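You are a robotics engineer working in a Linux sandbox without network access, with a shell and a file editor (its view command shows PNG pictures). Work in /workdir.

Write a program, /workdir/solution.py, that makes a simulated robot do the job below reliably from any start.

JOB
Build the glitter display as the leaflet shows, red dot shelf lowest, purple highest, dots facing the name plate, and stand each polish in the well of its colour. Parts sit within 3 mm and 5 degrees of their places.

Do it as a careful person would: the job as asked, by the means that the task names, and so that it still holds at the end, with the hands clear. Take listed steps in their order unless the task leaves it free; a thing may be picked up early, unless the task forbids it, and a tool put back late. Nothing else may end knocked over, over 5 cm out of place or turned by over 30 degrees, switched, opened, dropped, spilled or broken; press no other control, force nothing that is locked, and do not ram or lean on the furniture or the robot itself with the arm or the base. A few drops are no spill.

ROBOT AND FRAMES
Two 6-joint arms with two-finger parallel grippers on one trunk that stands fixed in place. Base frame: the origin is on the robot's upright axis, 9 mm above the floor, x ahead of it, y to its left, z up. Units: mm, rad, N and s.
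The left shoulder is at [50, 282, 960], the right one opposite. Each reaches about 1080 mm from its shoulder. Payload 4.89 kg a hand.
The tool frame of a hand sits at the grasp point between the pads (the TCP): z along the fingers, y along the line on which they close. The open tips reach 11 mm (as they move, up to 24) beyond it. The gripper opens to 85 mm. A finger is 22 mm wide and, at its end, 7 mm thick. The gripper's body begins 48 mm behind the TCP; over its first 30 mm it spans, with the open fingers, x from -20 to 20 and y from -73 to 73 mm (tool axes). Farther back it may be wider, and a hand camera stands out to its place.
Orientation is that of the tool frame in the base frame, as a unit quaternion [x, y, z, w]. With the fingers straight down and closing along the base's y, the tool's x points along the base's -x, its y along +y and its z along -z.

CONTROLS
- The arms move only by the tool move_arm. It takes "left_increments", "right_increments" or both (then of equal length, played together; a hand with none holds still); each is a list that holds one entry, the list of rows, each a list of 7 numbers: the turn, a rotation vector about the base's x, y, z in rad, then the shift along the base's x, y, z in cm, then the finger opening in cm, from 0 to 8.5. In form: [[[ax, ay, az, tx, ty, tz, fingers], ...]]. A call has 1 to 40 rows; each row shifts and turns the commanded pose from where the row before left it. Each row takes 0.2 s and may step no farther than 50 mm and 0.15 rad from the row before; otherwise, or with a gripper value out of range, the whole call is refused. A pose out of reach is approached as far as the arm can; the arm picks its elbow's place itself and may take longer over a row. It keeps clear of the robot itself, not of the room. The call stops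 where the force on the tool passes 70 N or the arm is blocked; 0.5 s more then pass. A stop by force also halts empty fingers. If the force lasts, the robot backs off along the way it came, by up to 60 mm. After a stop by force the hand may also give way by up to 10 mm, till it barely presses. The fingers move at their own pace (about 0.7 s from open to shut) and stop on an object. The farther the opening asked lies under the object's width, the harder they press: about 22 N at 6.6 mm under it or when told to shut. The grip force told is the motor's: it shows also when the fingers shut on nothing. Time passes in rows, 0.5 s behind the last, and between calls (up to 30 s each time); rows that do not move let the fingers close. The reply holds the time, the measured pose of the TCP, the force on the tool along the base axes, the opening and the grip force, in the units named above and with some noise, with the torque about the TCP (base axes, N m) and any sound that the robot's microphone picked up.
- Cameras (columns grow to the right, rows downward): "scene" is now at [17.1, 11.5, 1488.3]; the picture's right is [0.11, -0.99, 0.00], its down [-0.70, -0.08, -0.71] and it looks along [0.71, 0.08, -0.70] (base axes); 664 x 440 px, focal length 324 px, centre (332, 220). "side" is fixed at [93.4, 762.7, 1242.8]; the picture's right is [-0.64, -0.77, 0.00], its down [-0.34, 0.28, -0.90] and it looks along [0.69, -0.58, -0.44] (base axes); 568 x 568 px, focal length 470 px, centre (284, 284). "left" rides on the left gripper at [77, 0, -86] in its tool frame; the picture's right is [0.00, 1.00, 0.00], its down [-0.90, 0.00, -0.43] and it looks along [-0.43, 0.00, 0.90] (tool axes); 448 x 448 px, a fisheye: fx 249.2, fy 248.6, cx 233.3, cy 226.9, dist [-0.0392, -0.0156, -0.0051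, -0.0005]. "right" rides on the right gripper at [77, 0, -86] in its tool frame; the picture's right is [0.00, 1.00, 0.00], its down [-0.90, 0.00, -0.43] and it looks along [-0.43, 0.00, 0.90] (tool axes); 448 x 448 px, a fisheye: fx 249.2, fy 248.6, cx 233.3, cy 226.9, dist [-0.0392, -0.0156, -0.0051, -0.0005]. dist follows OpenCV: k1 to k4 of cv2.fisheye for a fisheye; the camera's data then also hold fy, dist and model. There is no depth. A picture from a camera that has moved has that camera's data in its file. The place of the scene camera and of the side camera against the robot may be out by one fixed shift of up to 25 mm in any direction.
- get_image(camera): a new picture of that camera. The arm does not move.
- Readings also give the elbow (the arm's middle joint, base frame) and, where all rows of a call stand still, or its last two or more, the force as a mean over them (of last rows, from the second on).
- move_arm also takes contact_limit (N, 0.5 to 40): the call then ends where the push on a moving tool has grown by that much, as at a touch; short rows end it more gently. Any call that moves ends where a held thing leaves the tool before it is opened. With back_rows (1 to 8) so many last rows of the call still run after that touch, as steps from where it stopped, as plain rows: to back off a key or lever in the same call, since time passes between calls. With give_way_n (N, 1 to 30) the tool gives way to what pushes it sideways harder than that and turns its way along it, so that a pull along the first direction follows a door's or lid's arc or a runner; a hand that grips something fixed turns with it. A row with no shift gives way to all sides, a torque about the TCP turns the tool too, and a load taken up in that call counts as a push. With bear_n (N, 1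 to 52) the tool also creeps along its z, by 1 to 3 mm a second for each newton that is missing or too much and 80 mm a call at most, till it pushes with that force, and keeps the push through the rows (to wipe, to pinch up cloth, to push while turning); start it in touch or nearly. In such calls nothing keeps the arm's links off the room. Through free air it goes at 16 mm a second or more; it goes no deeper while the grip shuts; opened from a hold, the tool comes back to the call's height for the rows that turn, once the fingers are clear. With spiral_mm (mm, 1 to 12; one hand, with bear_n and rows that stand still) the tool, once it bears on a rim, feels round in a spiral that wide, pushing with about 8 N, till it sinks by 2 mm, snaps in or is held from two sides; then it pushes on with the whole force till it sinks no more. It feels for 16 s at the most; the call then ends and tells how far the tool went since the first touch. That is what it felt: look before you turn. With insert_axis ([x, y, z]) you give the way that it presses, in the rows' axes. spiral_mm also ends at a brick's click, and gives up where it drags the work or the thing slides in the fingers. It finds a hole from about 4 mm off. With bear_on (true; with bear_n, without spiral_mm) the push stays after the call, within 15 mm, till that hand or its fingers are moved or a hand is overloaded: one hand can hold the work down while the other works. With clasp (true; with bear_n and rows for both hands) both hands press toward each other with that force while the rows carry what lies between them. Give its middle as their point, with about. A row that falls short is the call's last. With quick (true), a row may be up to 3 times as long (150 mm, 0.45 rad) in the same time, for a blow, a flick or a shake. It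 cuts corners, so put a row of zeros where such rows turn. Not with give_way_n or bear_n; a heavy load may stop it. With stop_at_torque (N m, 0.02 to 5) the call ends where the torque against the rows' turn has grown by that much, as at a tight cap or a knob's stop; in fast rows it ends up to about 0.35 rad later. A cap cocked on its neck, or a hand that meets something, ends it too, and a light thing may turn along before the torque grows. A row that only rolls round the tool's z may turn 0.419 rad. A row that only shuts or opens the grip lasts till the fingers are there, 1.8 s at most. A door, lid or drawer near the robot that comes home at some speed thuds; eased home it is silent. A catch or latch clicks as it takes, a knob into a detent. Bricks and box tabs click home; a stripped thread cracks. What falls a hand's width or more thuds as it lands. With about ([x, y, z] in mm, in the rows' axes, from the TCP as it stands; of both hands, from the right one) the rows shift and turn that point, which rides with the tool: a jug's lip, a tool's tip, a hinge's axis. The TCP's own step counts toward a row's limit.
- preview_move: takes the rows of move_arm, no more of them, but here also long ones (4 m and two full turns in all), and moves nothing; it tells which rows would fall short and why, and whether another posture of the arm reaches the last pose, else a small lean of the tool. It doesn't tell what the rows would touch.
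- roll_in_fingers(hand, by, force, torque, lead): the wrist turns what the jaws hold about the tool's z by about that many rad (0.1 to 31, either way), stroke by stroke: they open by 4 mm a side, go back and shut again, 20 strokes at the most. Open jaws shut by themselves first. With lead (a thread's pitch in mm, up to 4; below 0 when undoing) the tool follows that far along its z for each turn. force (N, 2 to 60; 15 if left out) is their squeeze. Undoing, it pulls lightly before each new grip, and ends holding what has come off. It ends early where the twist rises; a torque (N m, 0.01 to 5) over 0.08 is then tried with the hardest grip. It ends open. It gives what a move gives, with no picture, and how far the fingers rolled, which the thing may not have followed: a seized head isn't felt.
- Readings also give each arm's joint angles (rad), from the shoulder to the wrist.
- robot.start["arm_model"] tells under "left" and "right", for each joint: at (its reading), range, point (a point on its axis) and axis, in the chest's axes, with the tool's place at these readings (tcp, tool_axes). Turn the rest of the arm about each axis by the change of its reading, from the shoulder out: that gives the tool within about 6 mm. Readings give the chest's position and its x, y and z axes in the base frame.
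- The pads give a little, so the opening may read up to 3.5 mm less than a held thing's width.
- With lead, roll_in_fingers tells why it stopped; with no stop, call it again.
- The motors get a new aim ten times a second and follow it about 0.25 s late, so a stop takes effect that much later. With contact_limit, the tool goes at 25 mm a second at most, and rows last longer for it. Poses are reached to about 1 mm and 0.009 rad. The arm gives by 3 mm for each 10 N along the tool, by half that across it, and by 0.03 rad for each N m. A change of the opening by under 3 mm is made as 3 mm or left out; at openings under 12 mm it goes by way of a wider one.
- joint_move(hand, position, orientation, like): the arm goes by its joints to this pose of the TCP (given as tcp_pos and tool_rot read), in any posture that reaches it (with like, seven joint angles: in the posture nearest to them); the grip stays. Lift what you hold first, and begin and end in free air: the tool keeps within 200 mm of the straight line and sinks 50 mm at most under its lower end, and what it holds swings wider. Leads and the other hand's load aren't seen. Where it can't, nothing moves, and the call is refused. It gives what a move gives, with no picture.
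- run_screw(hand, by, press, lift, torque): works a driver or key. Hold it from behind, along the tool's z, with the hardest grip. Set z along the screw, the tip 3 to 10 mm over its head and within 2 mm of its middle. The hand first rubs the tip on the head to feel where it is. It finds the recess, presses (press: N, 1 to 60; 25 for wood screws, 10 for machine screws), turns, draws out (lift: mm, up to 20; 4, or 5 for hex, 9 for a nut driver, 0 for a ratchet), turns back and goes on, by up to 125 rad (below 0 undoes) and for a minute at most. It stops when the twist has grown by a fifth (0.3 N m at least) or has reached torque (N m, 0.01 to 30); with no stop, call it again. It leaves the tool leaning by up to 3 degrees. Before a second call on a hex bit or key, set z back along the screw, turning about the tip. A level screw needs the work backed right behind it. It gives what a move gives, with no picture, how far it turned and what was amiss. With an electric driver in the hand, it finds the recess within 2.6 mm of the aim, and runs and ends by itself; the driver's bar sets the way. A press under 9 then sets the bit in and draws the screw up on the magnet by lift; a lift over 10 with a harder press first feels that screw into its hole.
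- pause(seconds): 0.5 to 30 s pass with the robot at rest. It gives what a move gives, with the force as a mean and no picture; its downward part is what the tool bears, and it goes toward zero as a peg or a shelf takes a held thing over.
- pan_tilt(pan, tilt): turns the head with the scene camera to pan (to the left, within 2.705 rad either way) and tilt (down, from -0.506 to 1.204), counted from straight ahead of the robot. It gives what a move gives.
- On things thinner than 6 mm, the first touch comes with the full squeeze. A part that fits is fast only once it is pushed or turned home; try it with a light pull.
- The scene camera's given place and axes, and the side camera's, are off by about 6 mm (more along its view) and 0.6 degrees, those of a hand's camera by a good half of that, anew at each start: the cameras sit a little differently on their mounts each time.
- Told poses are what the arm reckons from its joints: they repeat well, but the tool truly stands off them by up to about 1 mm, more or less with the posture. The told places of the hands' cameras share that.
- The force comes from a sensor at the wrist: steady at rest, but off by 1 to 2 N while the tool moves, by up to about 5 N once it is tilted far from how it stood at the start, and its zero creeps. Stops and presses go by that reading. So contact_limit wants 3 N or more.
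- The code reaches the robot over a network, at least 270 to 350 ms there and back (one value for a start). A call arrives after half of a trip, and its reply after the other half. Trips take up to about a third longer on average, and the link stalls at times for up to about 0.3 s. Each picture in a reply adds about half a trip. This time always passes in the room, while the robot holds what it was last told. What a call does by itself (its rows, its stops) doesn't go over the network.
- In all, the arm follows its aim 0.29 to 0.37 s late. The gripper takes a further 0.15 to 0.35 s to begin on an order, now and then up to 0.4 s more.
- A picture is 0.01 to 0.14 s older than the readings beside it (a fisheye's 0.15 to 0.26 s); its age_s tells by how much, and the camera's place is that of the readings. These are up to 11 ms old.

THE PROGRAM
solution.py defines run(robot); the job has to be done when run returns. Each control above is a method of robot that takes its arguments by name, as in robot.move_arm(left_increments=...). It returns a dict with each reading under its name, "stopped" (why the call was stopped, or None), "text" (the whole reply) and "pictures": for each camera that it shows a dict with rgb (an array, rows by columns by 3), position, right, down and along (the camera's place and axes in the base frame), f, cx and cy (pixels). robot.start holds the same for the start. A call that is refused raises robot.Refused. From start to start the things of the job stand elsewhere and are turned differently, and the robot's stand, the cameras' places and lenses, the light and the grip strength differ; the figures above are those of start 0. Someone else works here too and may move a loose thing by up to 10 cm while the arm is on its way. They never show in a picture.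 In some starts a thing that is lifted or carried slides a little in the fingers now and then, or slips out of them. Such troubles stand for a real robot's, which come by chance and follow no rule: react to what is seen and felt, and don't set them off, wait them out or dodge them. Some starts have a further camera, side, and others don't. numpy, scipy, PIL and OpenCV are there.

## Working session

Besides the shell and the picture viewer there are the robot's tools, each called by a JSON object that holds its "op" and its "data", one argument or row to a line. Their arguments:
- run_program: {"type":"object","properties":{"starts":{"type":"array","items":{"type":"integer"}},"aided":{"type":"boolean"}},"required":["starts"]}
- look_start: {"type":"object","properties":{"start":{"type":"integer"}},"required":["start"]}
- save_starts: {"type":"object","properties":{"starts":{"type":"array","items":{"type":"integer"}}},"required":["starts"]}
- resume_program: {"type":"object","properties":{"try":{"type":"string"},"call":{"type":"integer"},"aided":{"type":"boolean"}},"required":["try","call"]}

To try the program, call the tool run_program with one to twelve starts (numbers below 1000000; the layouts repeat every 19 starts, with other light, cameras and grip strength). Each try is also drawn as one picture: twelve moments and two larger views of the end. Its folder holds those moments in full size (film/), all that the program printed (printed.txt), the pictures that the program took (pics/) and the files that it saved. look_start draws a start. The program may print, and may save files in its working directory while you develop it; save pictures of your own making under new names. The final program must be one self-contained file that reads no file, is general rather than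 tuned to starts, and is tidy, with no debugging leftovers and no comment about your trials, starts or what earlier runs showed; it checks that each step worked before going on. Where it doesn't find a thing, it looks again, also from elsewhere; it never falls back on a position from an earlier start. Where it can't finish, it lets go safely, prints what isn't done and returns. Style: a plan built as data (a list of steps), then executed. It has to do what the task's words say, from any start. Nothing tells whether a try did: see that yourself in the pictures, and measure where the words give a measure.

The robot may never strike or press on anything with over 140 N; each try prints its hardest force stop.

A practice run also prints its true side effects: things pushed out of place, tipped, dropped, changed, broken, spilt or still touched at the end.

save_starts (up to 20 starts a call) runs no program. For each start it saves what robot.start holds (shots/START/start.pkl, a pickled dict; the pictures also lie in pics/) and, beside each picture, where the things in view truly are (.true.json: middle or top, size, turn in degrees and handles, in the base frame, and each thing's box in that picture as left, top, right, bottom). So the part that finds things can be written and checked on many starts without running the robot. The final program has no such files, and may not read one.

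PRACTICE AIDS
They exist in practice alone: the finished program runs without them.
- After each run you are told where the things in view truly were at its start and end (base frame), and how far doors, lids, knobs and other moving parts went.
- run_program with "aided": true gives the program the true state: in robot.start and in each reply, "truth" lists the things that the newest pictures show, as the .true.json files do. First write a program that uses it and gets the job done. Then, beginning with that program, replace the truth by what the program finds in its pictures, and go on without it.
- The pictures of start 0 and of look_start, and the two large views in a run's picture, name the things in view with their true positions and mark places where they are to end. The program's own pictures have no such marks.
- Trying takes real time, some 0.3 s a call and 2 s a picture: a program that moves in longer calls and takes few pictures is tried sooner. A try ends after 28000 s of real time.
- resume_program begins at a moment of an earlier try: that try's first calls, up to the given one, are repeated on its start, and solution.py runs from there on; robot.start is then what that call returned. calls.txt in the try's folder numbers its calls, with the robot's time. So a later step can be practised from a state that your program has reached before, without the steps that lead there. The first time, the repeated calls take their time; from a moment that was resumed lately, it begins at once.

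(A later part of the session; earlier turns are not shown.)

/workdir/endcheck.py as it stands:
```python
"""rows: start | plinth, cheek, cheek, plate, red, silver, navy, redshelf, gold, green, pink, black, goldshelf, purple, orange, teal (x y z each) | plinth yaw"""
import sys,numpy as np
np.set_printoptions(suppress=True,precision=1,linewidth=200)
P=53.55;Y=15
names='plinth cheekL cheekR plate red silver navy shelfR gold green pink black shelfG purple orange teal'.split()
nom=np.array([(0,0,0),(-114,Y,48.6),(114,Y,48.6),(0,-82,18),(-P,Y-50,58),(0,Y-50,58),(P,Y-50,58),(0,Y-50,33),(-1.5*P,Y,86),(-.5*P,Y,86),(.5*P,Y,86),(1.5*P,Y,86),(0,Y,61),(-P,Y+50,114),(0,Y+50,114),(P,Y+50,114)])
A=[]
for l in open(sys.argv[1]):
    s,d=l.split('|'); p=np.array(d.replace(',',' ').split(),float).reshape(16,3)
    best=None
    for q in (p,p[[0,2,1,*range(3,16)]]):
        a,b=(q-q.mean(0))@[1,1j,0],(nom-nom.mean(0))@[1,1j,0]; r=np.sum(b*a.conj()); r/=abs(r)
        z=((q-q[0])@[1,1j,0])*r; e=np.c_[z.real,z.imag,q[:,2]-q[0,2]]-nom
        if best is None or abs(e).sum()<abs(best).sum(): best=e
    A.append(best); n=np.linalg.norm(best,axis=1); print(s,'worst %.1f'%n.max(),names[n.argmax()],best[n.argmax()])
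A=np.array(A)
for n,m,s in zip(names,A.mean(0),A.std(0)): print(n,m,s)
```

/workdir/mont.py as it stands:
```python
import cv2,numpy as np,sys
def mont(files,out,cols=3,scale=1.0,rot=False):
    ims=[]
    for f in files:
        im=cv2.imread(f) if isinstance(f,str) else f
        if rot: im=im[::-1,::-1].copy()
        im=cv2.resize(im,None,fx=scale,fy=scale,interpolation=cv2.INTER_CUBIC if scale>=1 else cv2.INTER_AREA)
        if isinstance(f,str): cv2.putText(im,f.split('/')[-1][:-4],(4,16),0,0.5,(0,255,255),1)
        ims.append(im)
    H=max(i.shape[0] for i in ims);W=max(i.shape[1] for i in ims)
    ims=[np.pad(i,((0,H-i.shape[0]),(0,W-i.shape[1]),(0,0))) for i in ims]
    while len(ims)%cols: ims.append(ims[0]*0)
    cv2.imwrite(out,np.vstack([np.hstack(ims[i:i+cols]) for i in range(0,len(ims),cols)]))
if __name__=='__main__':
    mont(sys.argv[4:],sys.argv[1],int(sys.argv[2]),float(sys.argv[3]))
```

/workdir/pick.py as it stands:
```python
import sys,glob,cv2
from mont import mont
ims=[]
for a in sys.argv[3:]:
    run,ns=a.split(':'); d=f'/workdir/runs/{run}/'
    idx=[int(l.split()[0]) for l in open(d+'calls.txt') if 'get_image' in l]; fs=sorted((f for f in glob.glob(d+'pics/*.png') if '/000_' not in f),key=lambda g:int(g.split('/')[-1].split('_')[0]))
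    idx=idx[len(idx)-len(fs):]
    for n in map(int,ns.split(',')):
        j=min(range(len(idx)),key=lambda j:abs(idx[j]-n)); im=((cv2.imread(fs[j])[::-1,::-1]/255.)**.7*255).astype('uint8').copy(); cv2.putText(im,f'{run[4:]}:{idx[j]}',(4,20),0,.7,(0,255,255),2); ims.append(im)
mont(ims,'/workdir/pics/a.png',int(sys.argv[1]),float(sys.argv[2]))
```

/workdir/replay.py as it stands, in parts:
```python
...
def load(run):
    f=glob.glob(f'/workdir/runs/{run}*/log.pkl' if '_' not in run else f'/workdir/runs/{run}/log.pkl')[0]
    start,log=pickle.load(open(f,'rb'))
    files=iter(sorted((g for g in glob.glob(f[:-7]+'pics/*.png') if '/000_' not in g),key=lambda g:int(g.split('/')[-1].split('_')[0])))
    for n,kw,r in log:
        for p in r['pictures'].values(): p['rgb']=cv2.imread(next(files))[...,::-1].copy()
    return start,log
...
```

```bash
cd /workdir && cat > end018.txt <<'E'
96|889 143 746 871 257 795 876 30 795 970 145 764 925 92 804 924 146 804 923 198 804 923 145 779 876 64 832 876 116 832 875 170 832 874 224 832 874 144 807 826 90 860 825 142 860 824 196 860
97|831 6 760 837 -109 809 856 118 809 750 13 778 802 61 818 797 9 818 792 -45 818 796 8 793 853 84 846 849 31 846 843 -22 846 838 -75 846 846 5 821 900 54 874 895 0 874 891 -53 874
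98|859 114 742 864 -1 791 885 226 791 778 121 760 829 170 800 825 116 800 820 62 800 825 117 775 883 193 828 876 139 828 872 85 828 867 32 828 875 112 803 929 162 856 923 108 856 918 55 856
99|881 50 748 766 52 796 992 18 796 893 131 766 940 76 806 887 84 806 832 92 806 887 84 781 960 24 834 906 32 834 853 40 834 800 47 834 879 35 809 926 -22 862 872 -14 862 819 -6 862
100|906 175 751 794 151 800 1021 168 800 900 256 769 958 213 809 905 209 809 851 205 809 905 209 784 988 165 837 935 161 837 881 158 837 828 154 837 908 159 812 965 113 865 911 110 865 858 106 865
101|834 41 750 841 -74 799 857 154 799 752 47 768 804 97 808 801 44 808 795 -9 808 800 43 783 855 121 836 850 67 836 848 13 836 843 -40 836 849 40 811 902 90 864 898 36 864 896 -19 864
102|802 205 751 801 320 800 832 94 800 720 193 769 761 253 809 768 200 809 775 147 809 767 200 784 806 287 837 814 234 837 820 181 837 827 128 837 817 207 812 859 267 865 866 215 865 874 161 865
104|812 211 755 838 99 803 817 326 803 730 203 773 774 261 812 779 208 812 783 154 812 778 208 788 820 292 840 824 239 840 829 184 840 833 132 840 827 212 816 872 271 868 878 217 868 881 164 868
E
python3 endcheck.py end018.txt | head -8
python3 - <<'E'
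import glob,json,numpy as np
d='runs/018_start103/'
C=[l.split() for l in open(d+'calls.txt')]
idx=[c[:2] for c in C if c[2]=='get_image']
fs=sorted((f for f in glob.glob(d+'pics/*.png') if '/000_' not in f),key=lambda g:int(g.split('/')[-1].split('_')[0]))
idx=idx[len(idx)-len(fs):]
M={n:f for (n,t),f in zip(idx,fs)}
print(len(fs))
for c in C[335:400]:
    s=' '.join(c)
    if c[0] in M: j=json.load(open(M[c[0]][:-3]+'json')); s+=f" {M[c[0]].split('/')[-1]} {np.round(j['position'])}"
    print(s)
E
cat src/6_arm.py
```

```text
96 worst 2.3 silver [ 2.3 -0.1  0. ]
97 worst 1.9 red [1.3 1.4 0. ]
98 worst 1.9 navy [1.8 0.8 0. ]
99 worst 1.8 gold [-1.6 -0.8  0. ]
100 worst 1.8 silver [-1.4  1.   0. ]
101 worst 2.1 teal [1.8 1.2 0. ]
102 worst 1.1 orange [-1.1 -0.2  0. ]
104 worst 2.1 silver [ 0.   1.9 -1. ]
228
336 857.9 s get_image
337 862.3 s move_arm
338 862.6 s get_image
339 867.7 s move_arm
340 873.3 s move_arm
341 873.6 s get_image
342 877.0 s move_arm
343 877.4 s get_image
344 881.2 s move_arm
345 881.5 s get_image
346 885.1 s move_arm
347 885.4 s get_image
348 889.0 s move_arm
349 889.3 s get_image
350 893.4 s move_arm
351 893.7 s get_image
352 898.1 s move_arm
353 898.4 s get_image
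354 904.7 s move_arm
355 908.5 s move_arm
356 908.8 s get_image
357 913.4 s move_arm
358 913.7 s get_image
359 917.5 s move_arm
360 917.8 s get_image
361 922.5 s move_arm
362 922.7 s get_image
363 927.4 s move_arm
364 927.7 s get_image
365 931.9 s move_arm
366 932.2 s get_image
367 936.5 s move_arm
368 940.2 s move_arm
369 940.5 s get_image
370 945.2 s move_arm
371 945.5 s get_image
372 949.3 s move_arm
373 949.5 s get_image
374 954.2 s move_arm
375 954.5 s get_image
376 959.1 s move_arm
377 959.4 s get_image
378 963.6 s move_arm
379 963.9 s get_image
380 999.2 s move_arm
381 999.5 s get_image
382 1002.9 s move_arm
383 1003.2 s get_image
384 1006.4 s move_arm
385 1006.7 s get_image
386 1010.1 s move_arm
387 1010.5 s get_image
388 1017.4 s move_arm
389 1023.0 s move_arm
390 1023.4 s get_image
391 1026.8 s move_arm
392 1027.0 s get_image
393 1030.9 s move_arm
394 1031.2 s get_image
395 1034.8 s move_arm
396 1035.1 s get_image
397 1038.7 s move_arm
398 1039.0 s get_image
399 1043.0 s move_arm
400 1043.3 s get_image
# ---------------------------------------------------------------------------------------------
# The arms
# ---------------------------------------------------------------------------------------------

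UPPER_ARM, FOREARM, SIDESTEP, WRIST_LINK, HAND_LENGTH = 425, 392, 134, 100, 242
STRETCH_LIMIT, ROLL_LIMIT = 813, 2.95


def line(start, end, step=45):
    """Poses that lead straight from start to end, one for each row of a move."""
    turn, shift = turn_of(end @ inverse(start)), end[:3, 3] - start[:3, 3]
    count = int(np.ceil(max(norm(shift) / step, norm(turn) / 0.14, 1)))
    return [frame(start[:3, 3] + share * shift, share * turn) @ frame(turn=turn_of(start))
            for share in np.arange(1, count + 1) / count]


class Arm:
    def __init__(self, robot, name):
        self.robot, self.name = robot, name
        self.root = np.add(robot.start["arm_model"][name]["point"][0], robot.start["chest position"])
        self.side = np.sign(self.root[1])
        self.home = shifted(DOWN, self.root + (420, 60 * self.side, 90))
        self.read(robot.start)
        self.aim, self.asked = self.tool, WIDE
        self.mount = self.told_mount = inverse(self.tool) @ camera_pose(robot.start["pictures"][name])
        self.load = self.held = None    # the part in the hand, and its pose in the tool frame
        self.origin = None              # where that part was taken from

    def read(self, reply):
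        self.tool = frame(reply[f"{self.name}_tcp_pos"], Rotation.from_quat(reply[f"{self.name}_tool_rot"]).as_rotvec())
        self.opening = reply[f"{self.name}_opening"]

    def is_out(self):
        return norm((self.aim - self.home)[:3, 3]) > 10

    def wrist(self, poses):
        """For tool poses: the wrist's centre, the elbow's axis, the wrist link and the forearm's end from the root."""
        centre = poses[..., :3, 3] - HAND_LENGTH * poses[..., :3, 2]
        x, y, _ = np.moveaxis(centre - self.root, -1, 0)
        heading = np.arctan2(y, x) + self.side * np.arcsin(np.minimum(SIDESTEP / np.hypot(x, y), 1))
        hinge = np.stack([-np.sin(heading), np.cos(heading), 0 * heading], -1)
        link = unit(np.cross(poses[..., :3, 2], hinge))
        return centre, hinge, link, centre - WRIST_LINK * link + self.side * SIDESTEP * hinge - self.root

    def stretch(self, poses):
        return norm(self.wrist(poses)[3])

    def roll(self, poses):
        link = self.wrist(poses)[2]
        return np.arctan2(np.sum(poses[..., :3, 1] * link, -1), -np.sum(poses[..., :3, 0] * link, -1))

    def link_balls(self, poses):
        """Centres of balls along the wrist and the forearm, for each tool pose."""
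        centre, hinge, link, end = self.wrist(poses)
        span = np.minimum(norm(end), STRETCH_LIMIT)[:, None]
        angle = np.arccos(np.clip((span ** 2 + FOREARM ** 2 - UPPER_ARM ** 2) / (2 * span * FOREARM), -1, 1))
        to_elbow = np.sin(angle) * np.cross(unit(end), hinge) - np.cos(angle) * unit(end)
        balls = [centre - way * link for way in (-15, 50, 115)]
        balls += [self.root + end - self.side * way * hinge for way in (-20, 70, 150)]
        return np.stack(balls + [self.root + end + way * to_elbow for way in (60, 120, 180, 240)], 1)

    def sweep(self, start, end):
        """Poses from start to end that keep the arm within its reach and the last joint within its range."""
        rolls = self.roll(np.array([start, end]))
        count = 2 + int(max(norm(end[:3, 3] - start[:3, 3]) / 30,
                            (norm(end[:3, 2] - start[:3, 2]) + abs(rolls[1] - rolls[0])) / 0.13))
        poses = np.linspace(start, end, count)
        poses[:, :3, 2] = unit(poses[:, :3, 2])
        return self.rolled(self.drawn_in(poses), np.linspace(*rolls, count)[:, None])

    def rolled(self, poses, rolls):
        """The poses, turned about the tool's z to these angles of the last joint."""
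        poses, link = poses.copy(), self.wrist(poses)[2]
        poses[..., :3, 0] = -np.cos(rolls) * link - np.sin(rolls) * np.cross(poses[..., :3, 2], link)
        poses[..., :3, 1] = np.cross(poses[..., :3, 2], poses[..., :3, 0])
        return poses

    def drawn_in(self, poses):
        """The poses, moved level towards the shoulder as far as is needed to reach them."""
        end = self.wrist(poses)[3]
        level = end * (1, 1, 0)
        excess = norm(level) - np.sqrt(STRETCH_LIMIT ** 2 - end[..., 2] ** 2)
        return shifted(poses, -unit(level) * np.maximum(excess, 0)[..., None])

    def send(self, poses, **options):
        rows = [[*turn_of(b @ inverse(a)).tolist(), *((b - a)[:3, 3] / 10).tolist(), self.asked / 10]
                for a, b in zip([self.aim, *poses], poses)]
        try:
            reply = self.robot.move_arm(**{f"{self.name}_increments": [rows]}, **options)
        except self.robot.Refused as refusal:
            raise Trouble(f"a move was refused: {refusal}") from refusal
        self.read(reply)
        self.aim = self.tool if reply["stopped"] or "bear_n" in options else poses[-1]
        if self.load and "left the tool" in (reply["stopped"] or ""):
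            self.read(self.robot.pause(seconds=1))
        if self.load and self.opening < EMPTY:
            raise Trouble("it slipped out of the fingers")
        return reply["stopped"]

    def follow(self, way, settle=0):
        """Moves through free air along the poses."""
        poses = [pose for a, b in zip([self.aim, *way], way) for pose in line(a, b)] + [way[-1]] * settle
        for first in range(0, len(poses), 40):
            stopped = self.send(poses[first:first + 40])
            if stopped:
                raise Trouble(f"the {self.name} arm stopped: {stopped}")
        self.aim = self.tool
        if norm(self.tool[:3, 3] - way[-1][:3, 3]) > 12:
            raise Trouble(f"the {self.name} arm fell short")

    def feel(self, way, force):
        """Moves slowly along the poses, and very slowly to the last, until it meets something."""
        poses = [pose for a, b in zip([self.aim, *way], way) for pose in line(a, b, 3 if b is way[-1] else 10)]
        return any(self.send(poses[first:first + 40], contact_limit=force) for first in range(0, len(poses), 40))

    def press(self, rows, **manner):
        """Bears down lightly where it stands."""
        self.send([self.aim] * rows, bear_n=9, insert_axis=[0, 0, -1], **manner)

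    def height_over(self, pose):
        return self.tool[2, 3] - pose[2, 3]

    def grip(self, opening):
        self.asked = opening
        self.send([self.aim])

    def picture(self):
        return self.robot.get_image(camera=self.name)["pictures"][self.name]

    def view(self, picture):
        return View(picture, camera_pose(picture) @ inverse(self.told_mount), self.mount, min(self.opening, WIDE))

    def look(self):
        return self.view(self.picture())
```

View /workdir/runs/018_start103/film.png

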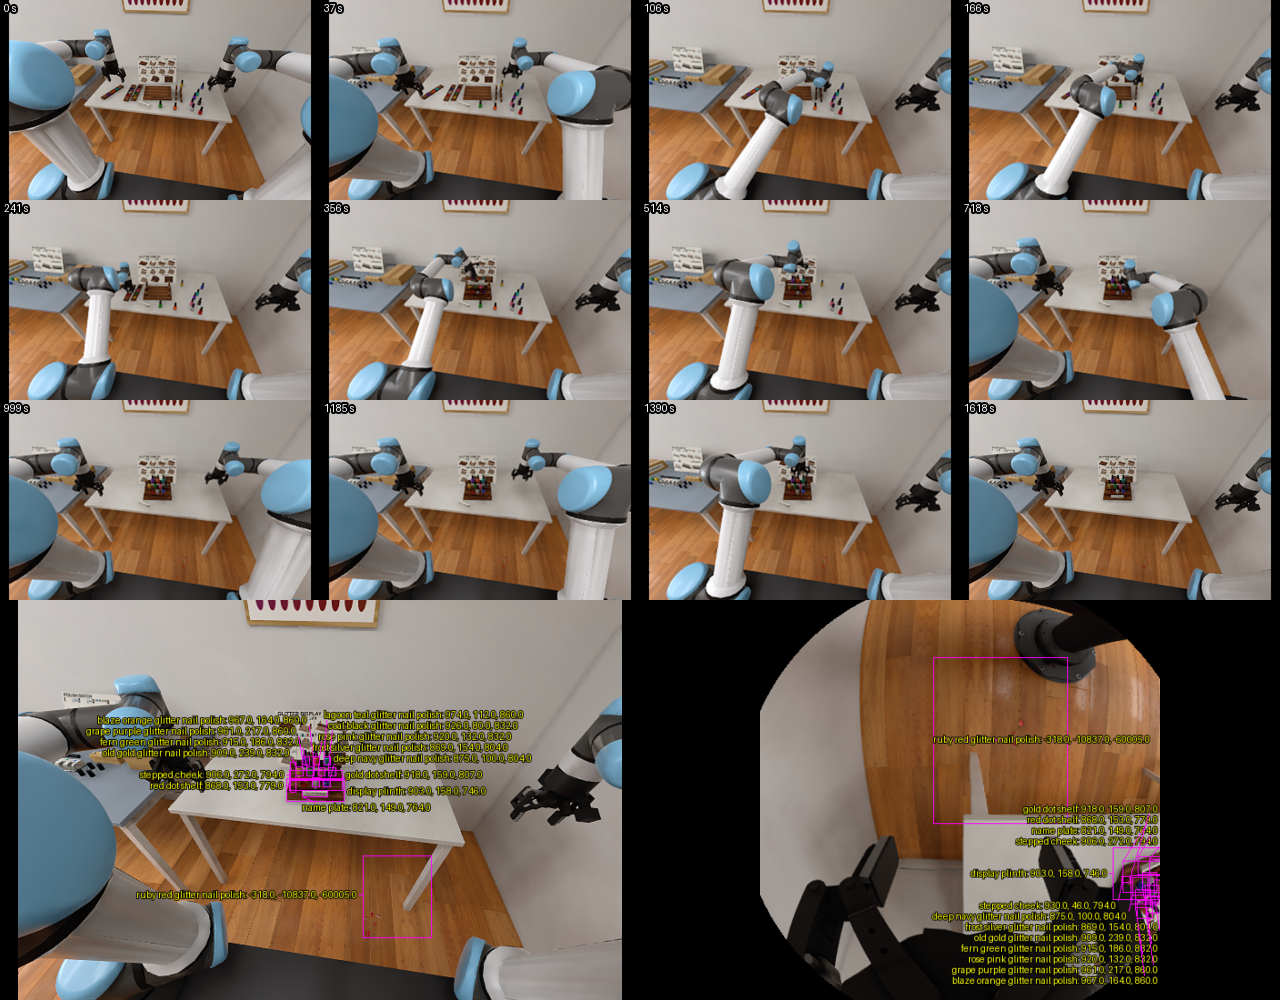

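```bash
cd /workdir && python3 - <<'E'
import glob,json,numpy as np
d='runs/018_start103/'
C=[l.split() for l in open(d+'calls.txt')]
fs=sorted((f for f in glob.glob(d+'pics/*.png') if '/000_' not in f),key=lambda g:int(g.split('/')[-1].split('_')[0]))
idx=[c[:2] for c in C if c[3]=='get_image']
idx=idx[len(idx)-len(fs):]
M={n:f for (n,t),f in zip(idx,fs)}
for c in C[300:338]:
    s=' '.join(c)
    if c[0] in M: j=json.load(open(M[c[0]][:-3]+'json')); s+=f" {M[c[0]].split('/')[-1]} {np.round(j['position'])}"
    print(s)
E
sed -n '/def mark_ground/,/^$/p;/def near_edge/,/^$/p' src/5_scene.py; cat slips.py
```

```text
301 774.5 s move_arm
302 774.8 s get_image 345_left.png [ 811.   78. 1035.]
303 782.4 s move_arm
304 782.7 s get_image 347_left.png [ 581. -250.  985.]
305 785.9 s move_arm
306 786.2 s get_image 349_left.png [ 620. -172.  923.]
307 788.4 s move_arm
308 791.3 s move_arm
309 792.8 s move_arm
310 794.5 s move_arm
311 796.3 s pause
312 797.9 s move_arm
313 799.7 s move_arm
314 801.6 s move_arm
315 808.5 s move_arm
316 813.4 s move_arm
317 813.6 s get_image 361_right.png [ 694. -261. 1070.]
318 817.1 s move_arm
319 817.4 s get_image 363_right.png [ 695. -120. 1070.]
320 820.6 s move_arm
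321 820.9 s get_image 365_right.png [ 588. -120. 1070.]
322 824.3 s move_arm
323 824.6 s get_image 367_right.png [ 588. -260. 1069.]
324 832.0 s move_arm
325 837.6 s move_arm
326 837.9 s get_image 370_left.png [ 720.  120. 1070.]
327 841.3 s move_arm
328 841.6 s get_image 372_left.png [ 840.  180. 1070.]
329 845.4 s move_arm
330 845.7 s get_image 375_left.png [ 720.  339. 1069.]
331 849.3 s move_arm
332 849.6 s get_image 377_left.png [ 840.  460. 1070.]
333 853.2 s move_arm
334 853.5 s get_image 379_left.png [ 720.  559. 1070.]
335 857.6 s move_arm
336 857.9 s get_image 381_left.png [ 620.  380. 1070.]
337 862.3 s move_arm
338 862.6 s get_image 383_left.png [ 621.  100. 1069.]
    def near_edge(self, poses):
        """What share of the surroundings of each pose is not known to be table."""
        return 1 - self.on_table(poses[..., None, :3, 3] + 90 * circle(16)).mean(-1)

    def mark_ground(self):
        self.ground = Delaunay(np.concatenate([apply(part.pose, part.shape.skin)[:, :2] for part in self.others()]))

import pickle,glob,sys,re,numpy as np
for d in sorted(glob.glob(f'runs/{sys.argv[1]}_*')):
    try: st,log=pickle.load(open(d+'/log.pkl','rb'))
    except Exception: continue
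    notes=open(d+'/notes.txt').read().splitlines()
    for i,(n,kw,r) in enumerate(log):
        if n=='move_arm' and 'left the tool' in (r['stopped'] or ''):
            h='left' if 'left_increments' in kw else 'right'
            g=[l for l in notes if re.match(r'\d+ grip',l) and int(l.split()[0])<=i][-1]; r0=log[int(g.split()[0])-1][2]
            name=' '.join(g.split()[2:-1]); key=name.split()[0]+' glitter' if 'polish' in name else name.replace('left ','').replace('right ','')
            p=np.array(r[h+'_tcp_pos']); nx=[x[2].get('truth') for x in log[i:] if x[0]=='get_image'][:4]
            tt=[t for T in nx for t in T or [] if key in t['name']]
            t=min(tt[::-1],key=lambda t:np.linalg.norm(p-t['centre'])//150) if tt else None
            print(d[5:8],d[14:],i,name,'d',(p-r0[h+'_tcp_pos']).round(),f"{r['t']-r0['t']:.1f}s",'landed',t and (np.array(t['centre'])-r0[h+'_tcp_pos'])[:2].round(),t and t['tilt'])
```

```bash
cd /workdir && python3 pick.py 3 1.1 018_start103:304,306,321; for r in 011 013 014 015; do python3 slips.py $r; done
```

```text
011 21 328 name plate d [16.  4. 60.] 2.4s landed [-17. -18.] 0
011 24 99 left cheek d [-1. -6. 69.] 1.8s landed [ 43. -31.] 90
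011 25 149 orange polish d [-25.  66.  41.] 2.6s landed [6. 1.] 0
011 28 112 purple dot shelf d [ 21. -53.  40.] 2.4s landed None None
011 30 166 teal polish d [-38.  46.  41.] 1.9s landed [-59. -58.] 93
011 35 350 name plate d [ 68.  81. 164.] 3.1s landed [49. 32.] 90
013 40 209 purple dot shelf d [-119. -150.   40.] 3.9s landed None None
013 40 338 black polish d [27. 28. 41.] 1.7s landed [1. 0.] 0
013 40 501 name plate d [ 1. -4. 74.] 1.5s landed [12. 35.] 90
013 49 432 gold polish d [-8. 41. 40.] 1.9s landed [ 22. -45.] 93
013 52 79 right cheek d [-11.  15.  59.] 2.3s landed [-54. -12.] 0
013 54 260 teal polish d [ 7. 34. 92.] 1.8s landed [3. 0.] 0
013 54 314 purple polish d [42. 28. 58.] 1.8s landed [-23. -77.] 93
013 56 38 left cheek d [-36.  14.  40.] 2.7s landed [-36. -76.] 0
013 56 641 name plate d [ 54.  89. 134.] 3.1s landed [-6. 41.] 0
014 63 148 orange polish d [-26.  66.  40.] 2.1s landed None None
015 69 131 purple dot shelf d [  2. -81.  50.] 3.2s landed None None
015 69 171 teal polish d [-7. 54. 40.] 2.0s landed None None
015 71 146 purple dot shelf d [ 19. -76.  75.] 2.7s landed None None
015 73 197 black polish d [12. 52. 46.] 1.8s landed None None
015 73 319 red polish d [-2. 26. 40.] 2.1s landed None None
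015 75 216 black polish d [17. 45. 64.] 1.7s landed None None
```

View /workdir/pics/a.png

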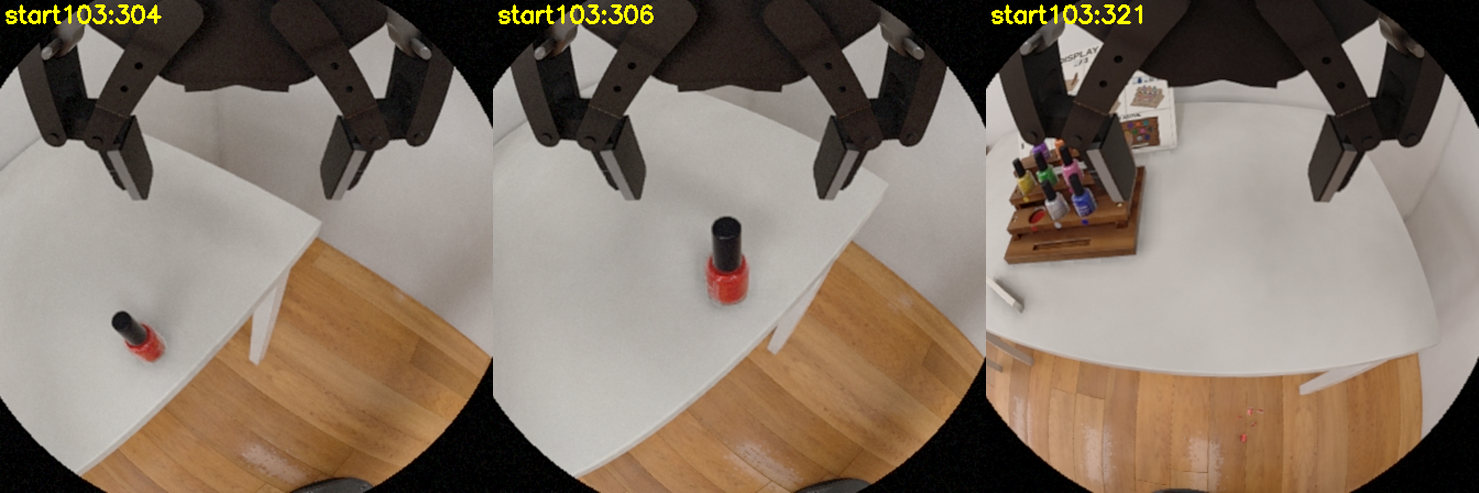

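```bash
cd /workdir && python3 endpics.py 018; cmp solution.py final_v2.py && cmp solution.py runs/018_start104/solution.py && cmp solution.py runs/017_start86/solution.py && echo "solution.py is the tested file"; grep -n -i -E "DBG|truth|open\(|pickle|imwrite|trial|note\(" solution.py; grep -n "print(" solution.py; head -24 solution.py; wc -l solution.py
```

```text
solution.py is the tested file
1624:            print(f"Trying to {step.title}: {trouble}")
1627:    print("Not done: " + "; ".join(undone) if undone else "The display is built.")
"""Builds the glitter display: cheeks, shelves, polishes and name plate, in the leaflet's order.

The parts are found in the pictures of the hand cameras by their colours and outlines. For each
step a grasp is chosen that suits both where the part stands and where it belongs; where there
is none, the part is first put down on a free spot and taken again. Units: mm, rad, N.
"""
from contextlib import suppress
from dataclasses import dataclass, field, replace
from itertools import islice, product

import cv2
import numpy as np
from scipy.spatial import Delaunay
from scipy.spatial.transform import Rotation

# ---------------------------------------------------------------------------------------------
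# Poses (4 x 4 matrices)
# ---------------------------------------------------------------------------------------------

X, Y, Z = np.eye(3)


def frame(position=(0, 0, 0), turn=(0, 0, 0)):
    pose = np.eye(4)
1627 solution.py
```

View /workdir/pics/a.png

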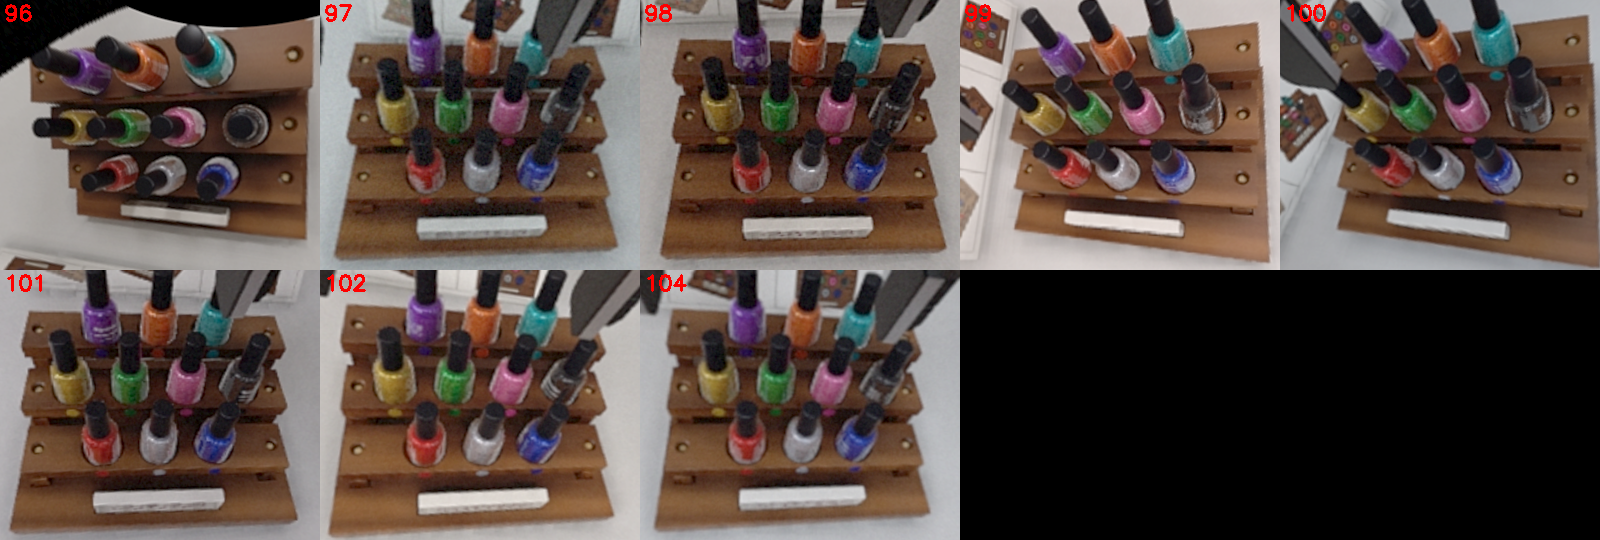

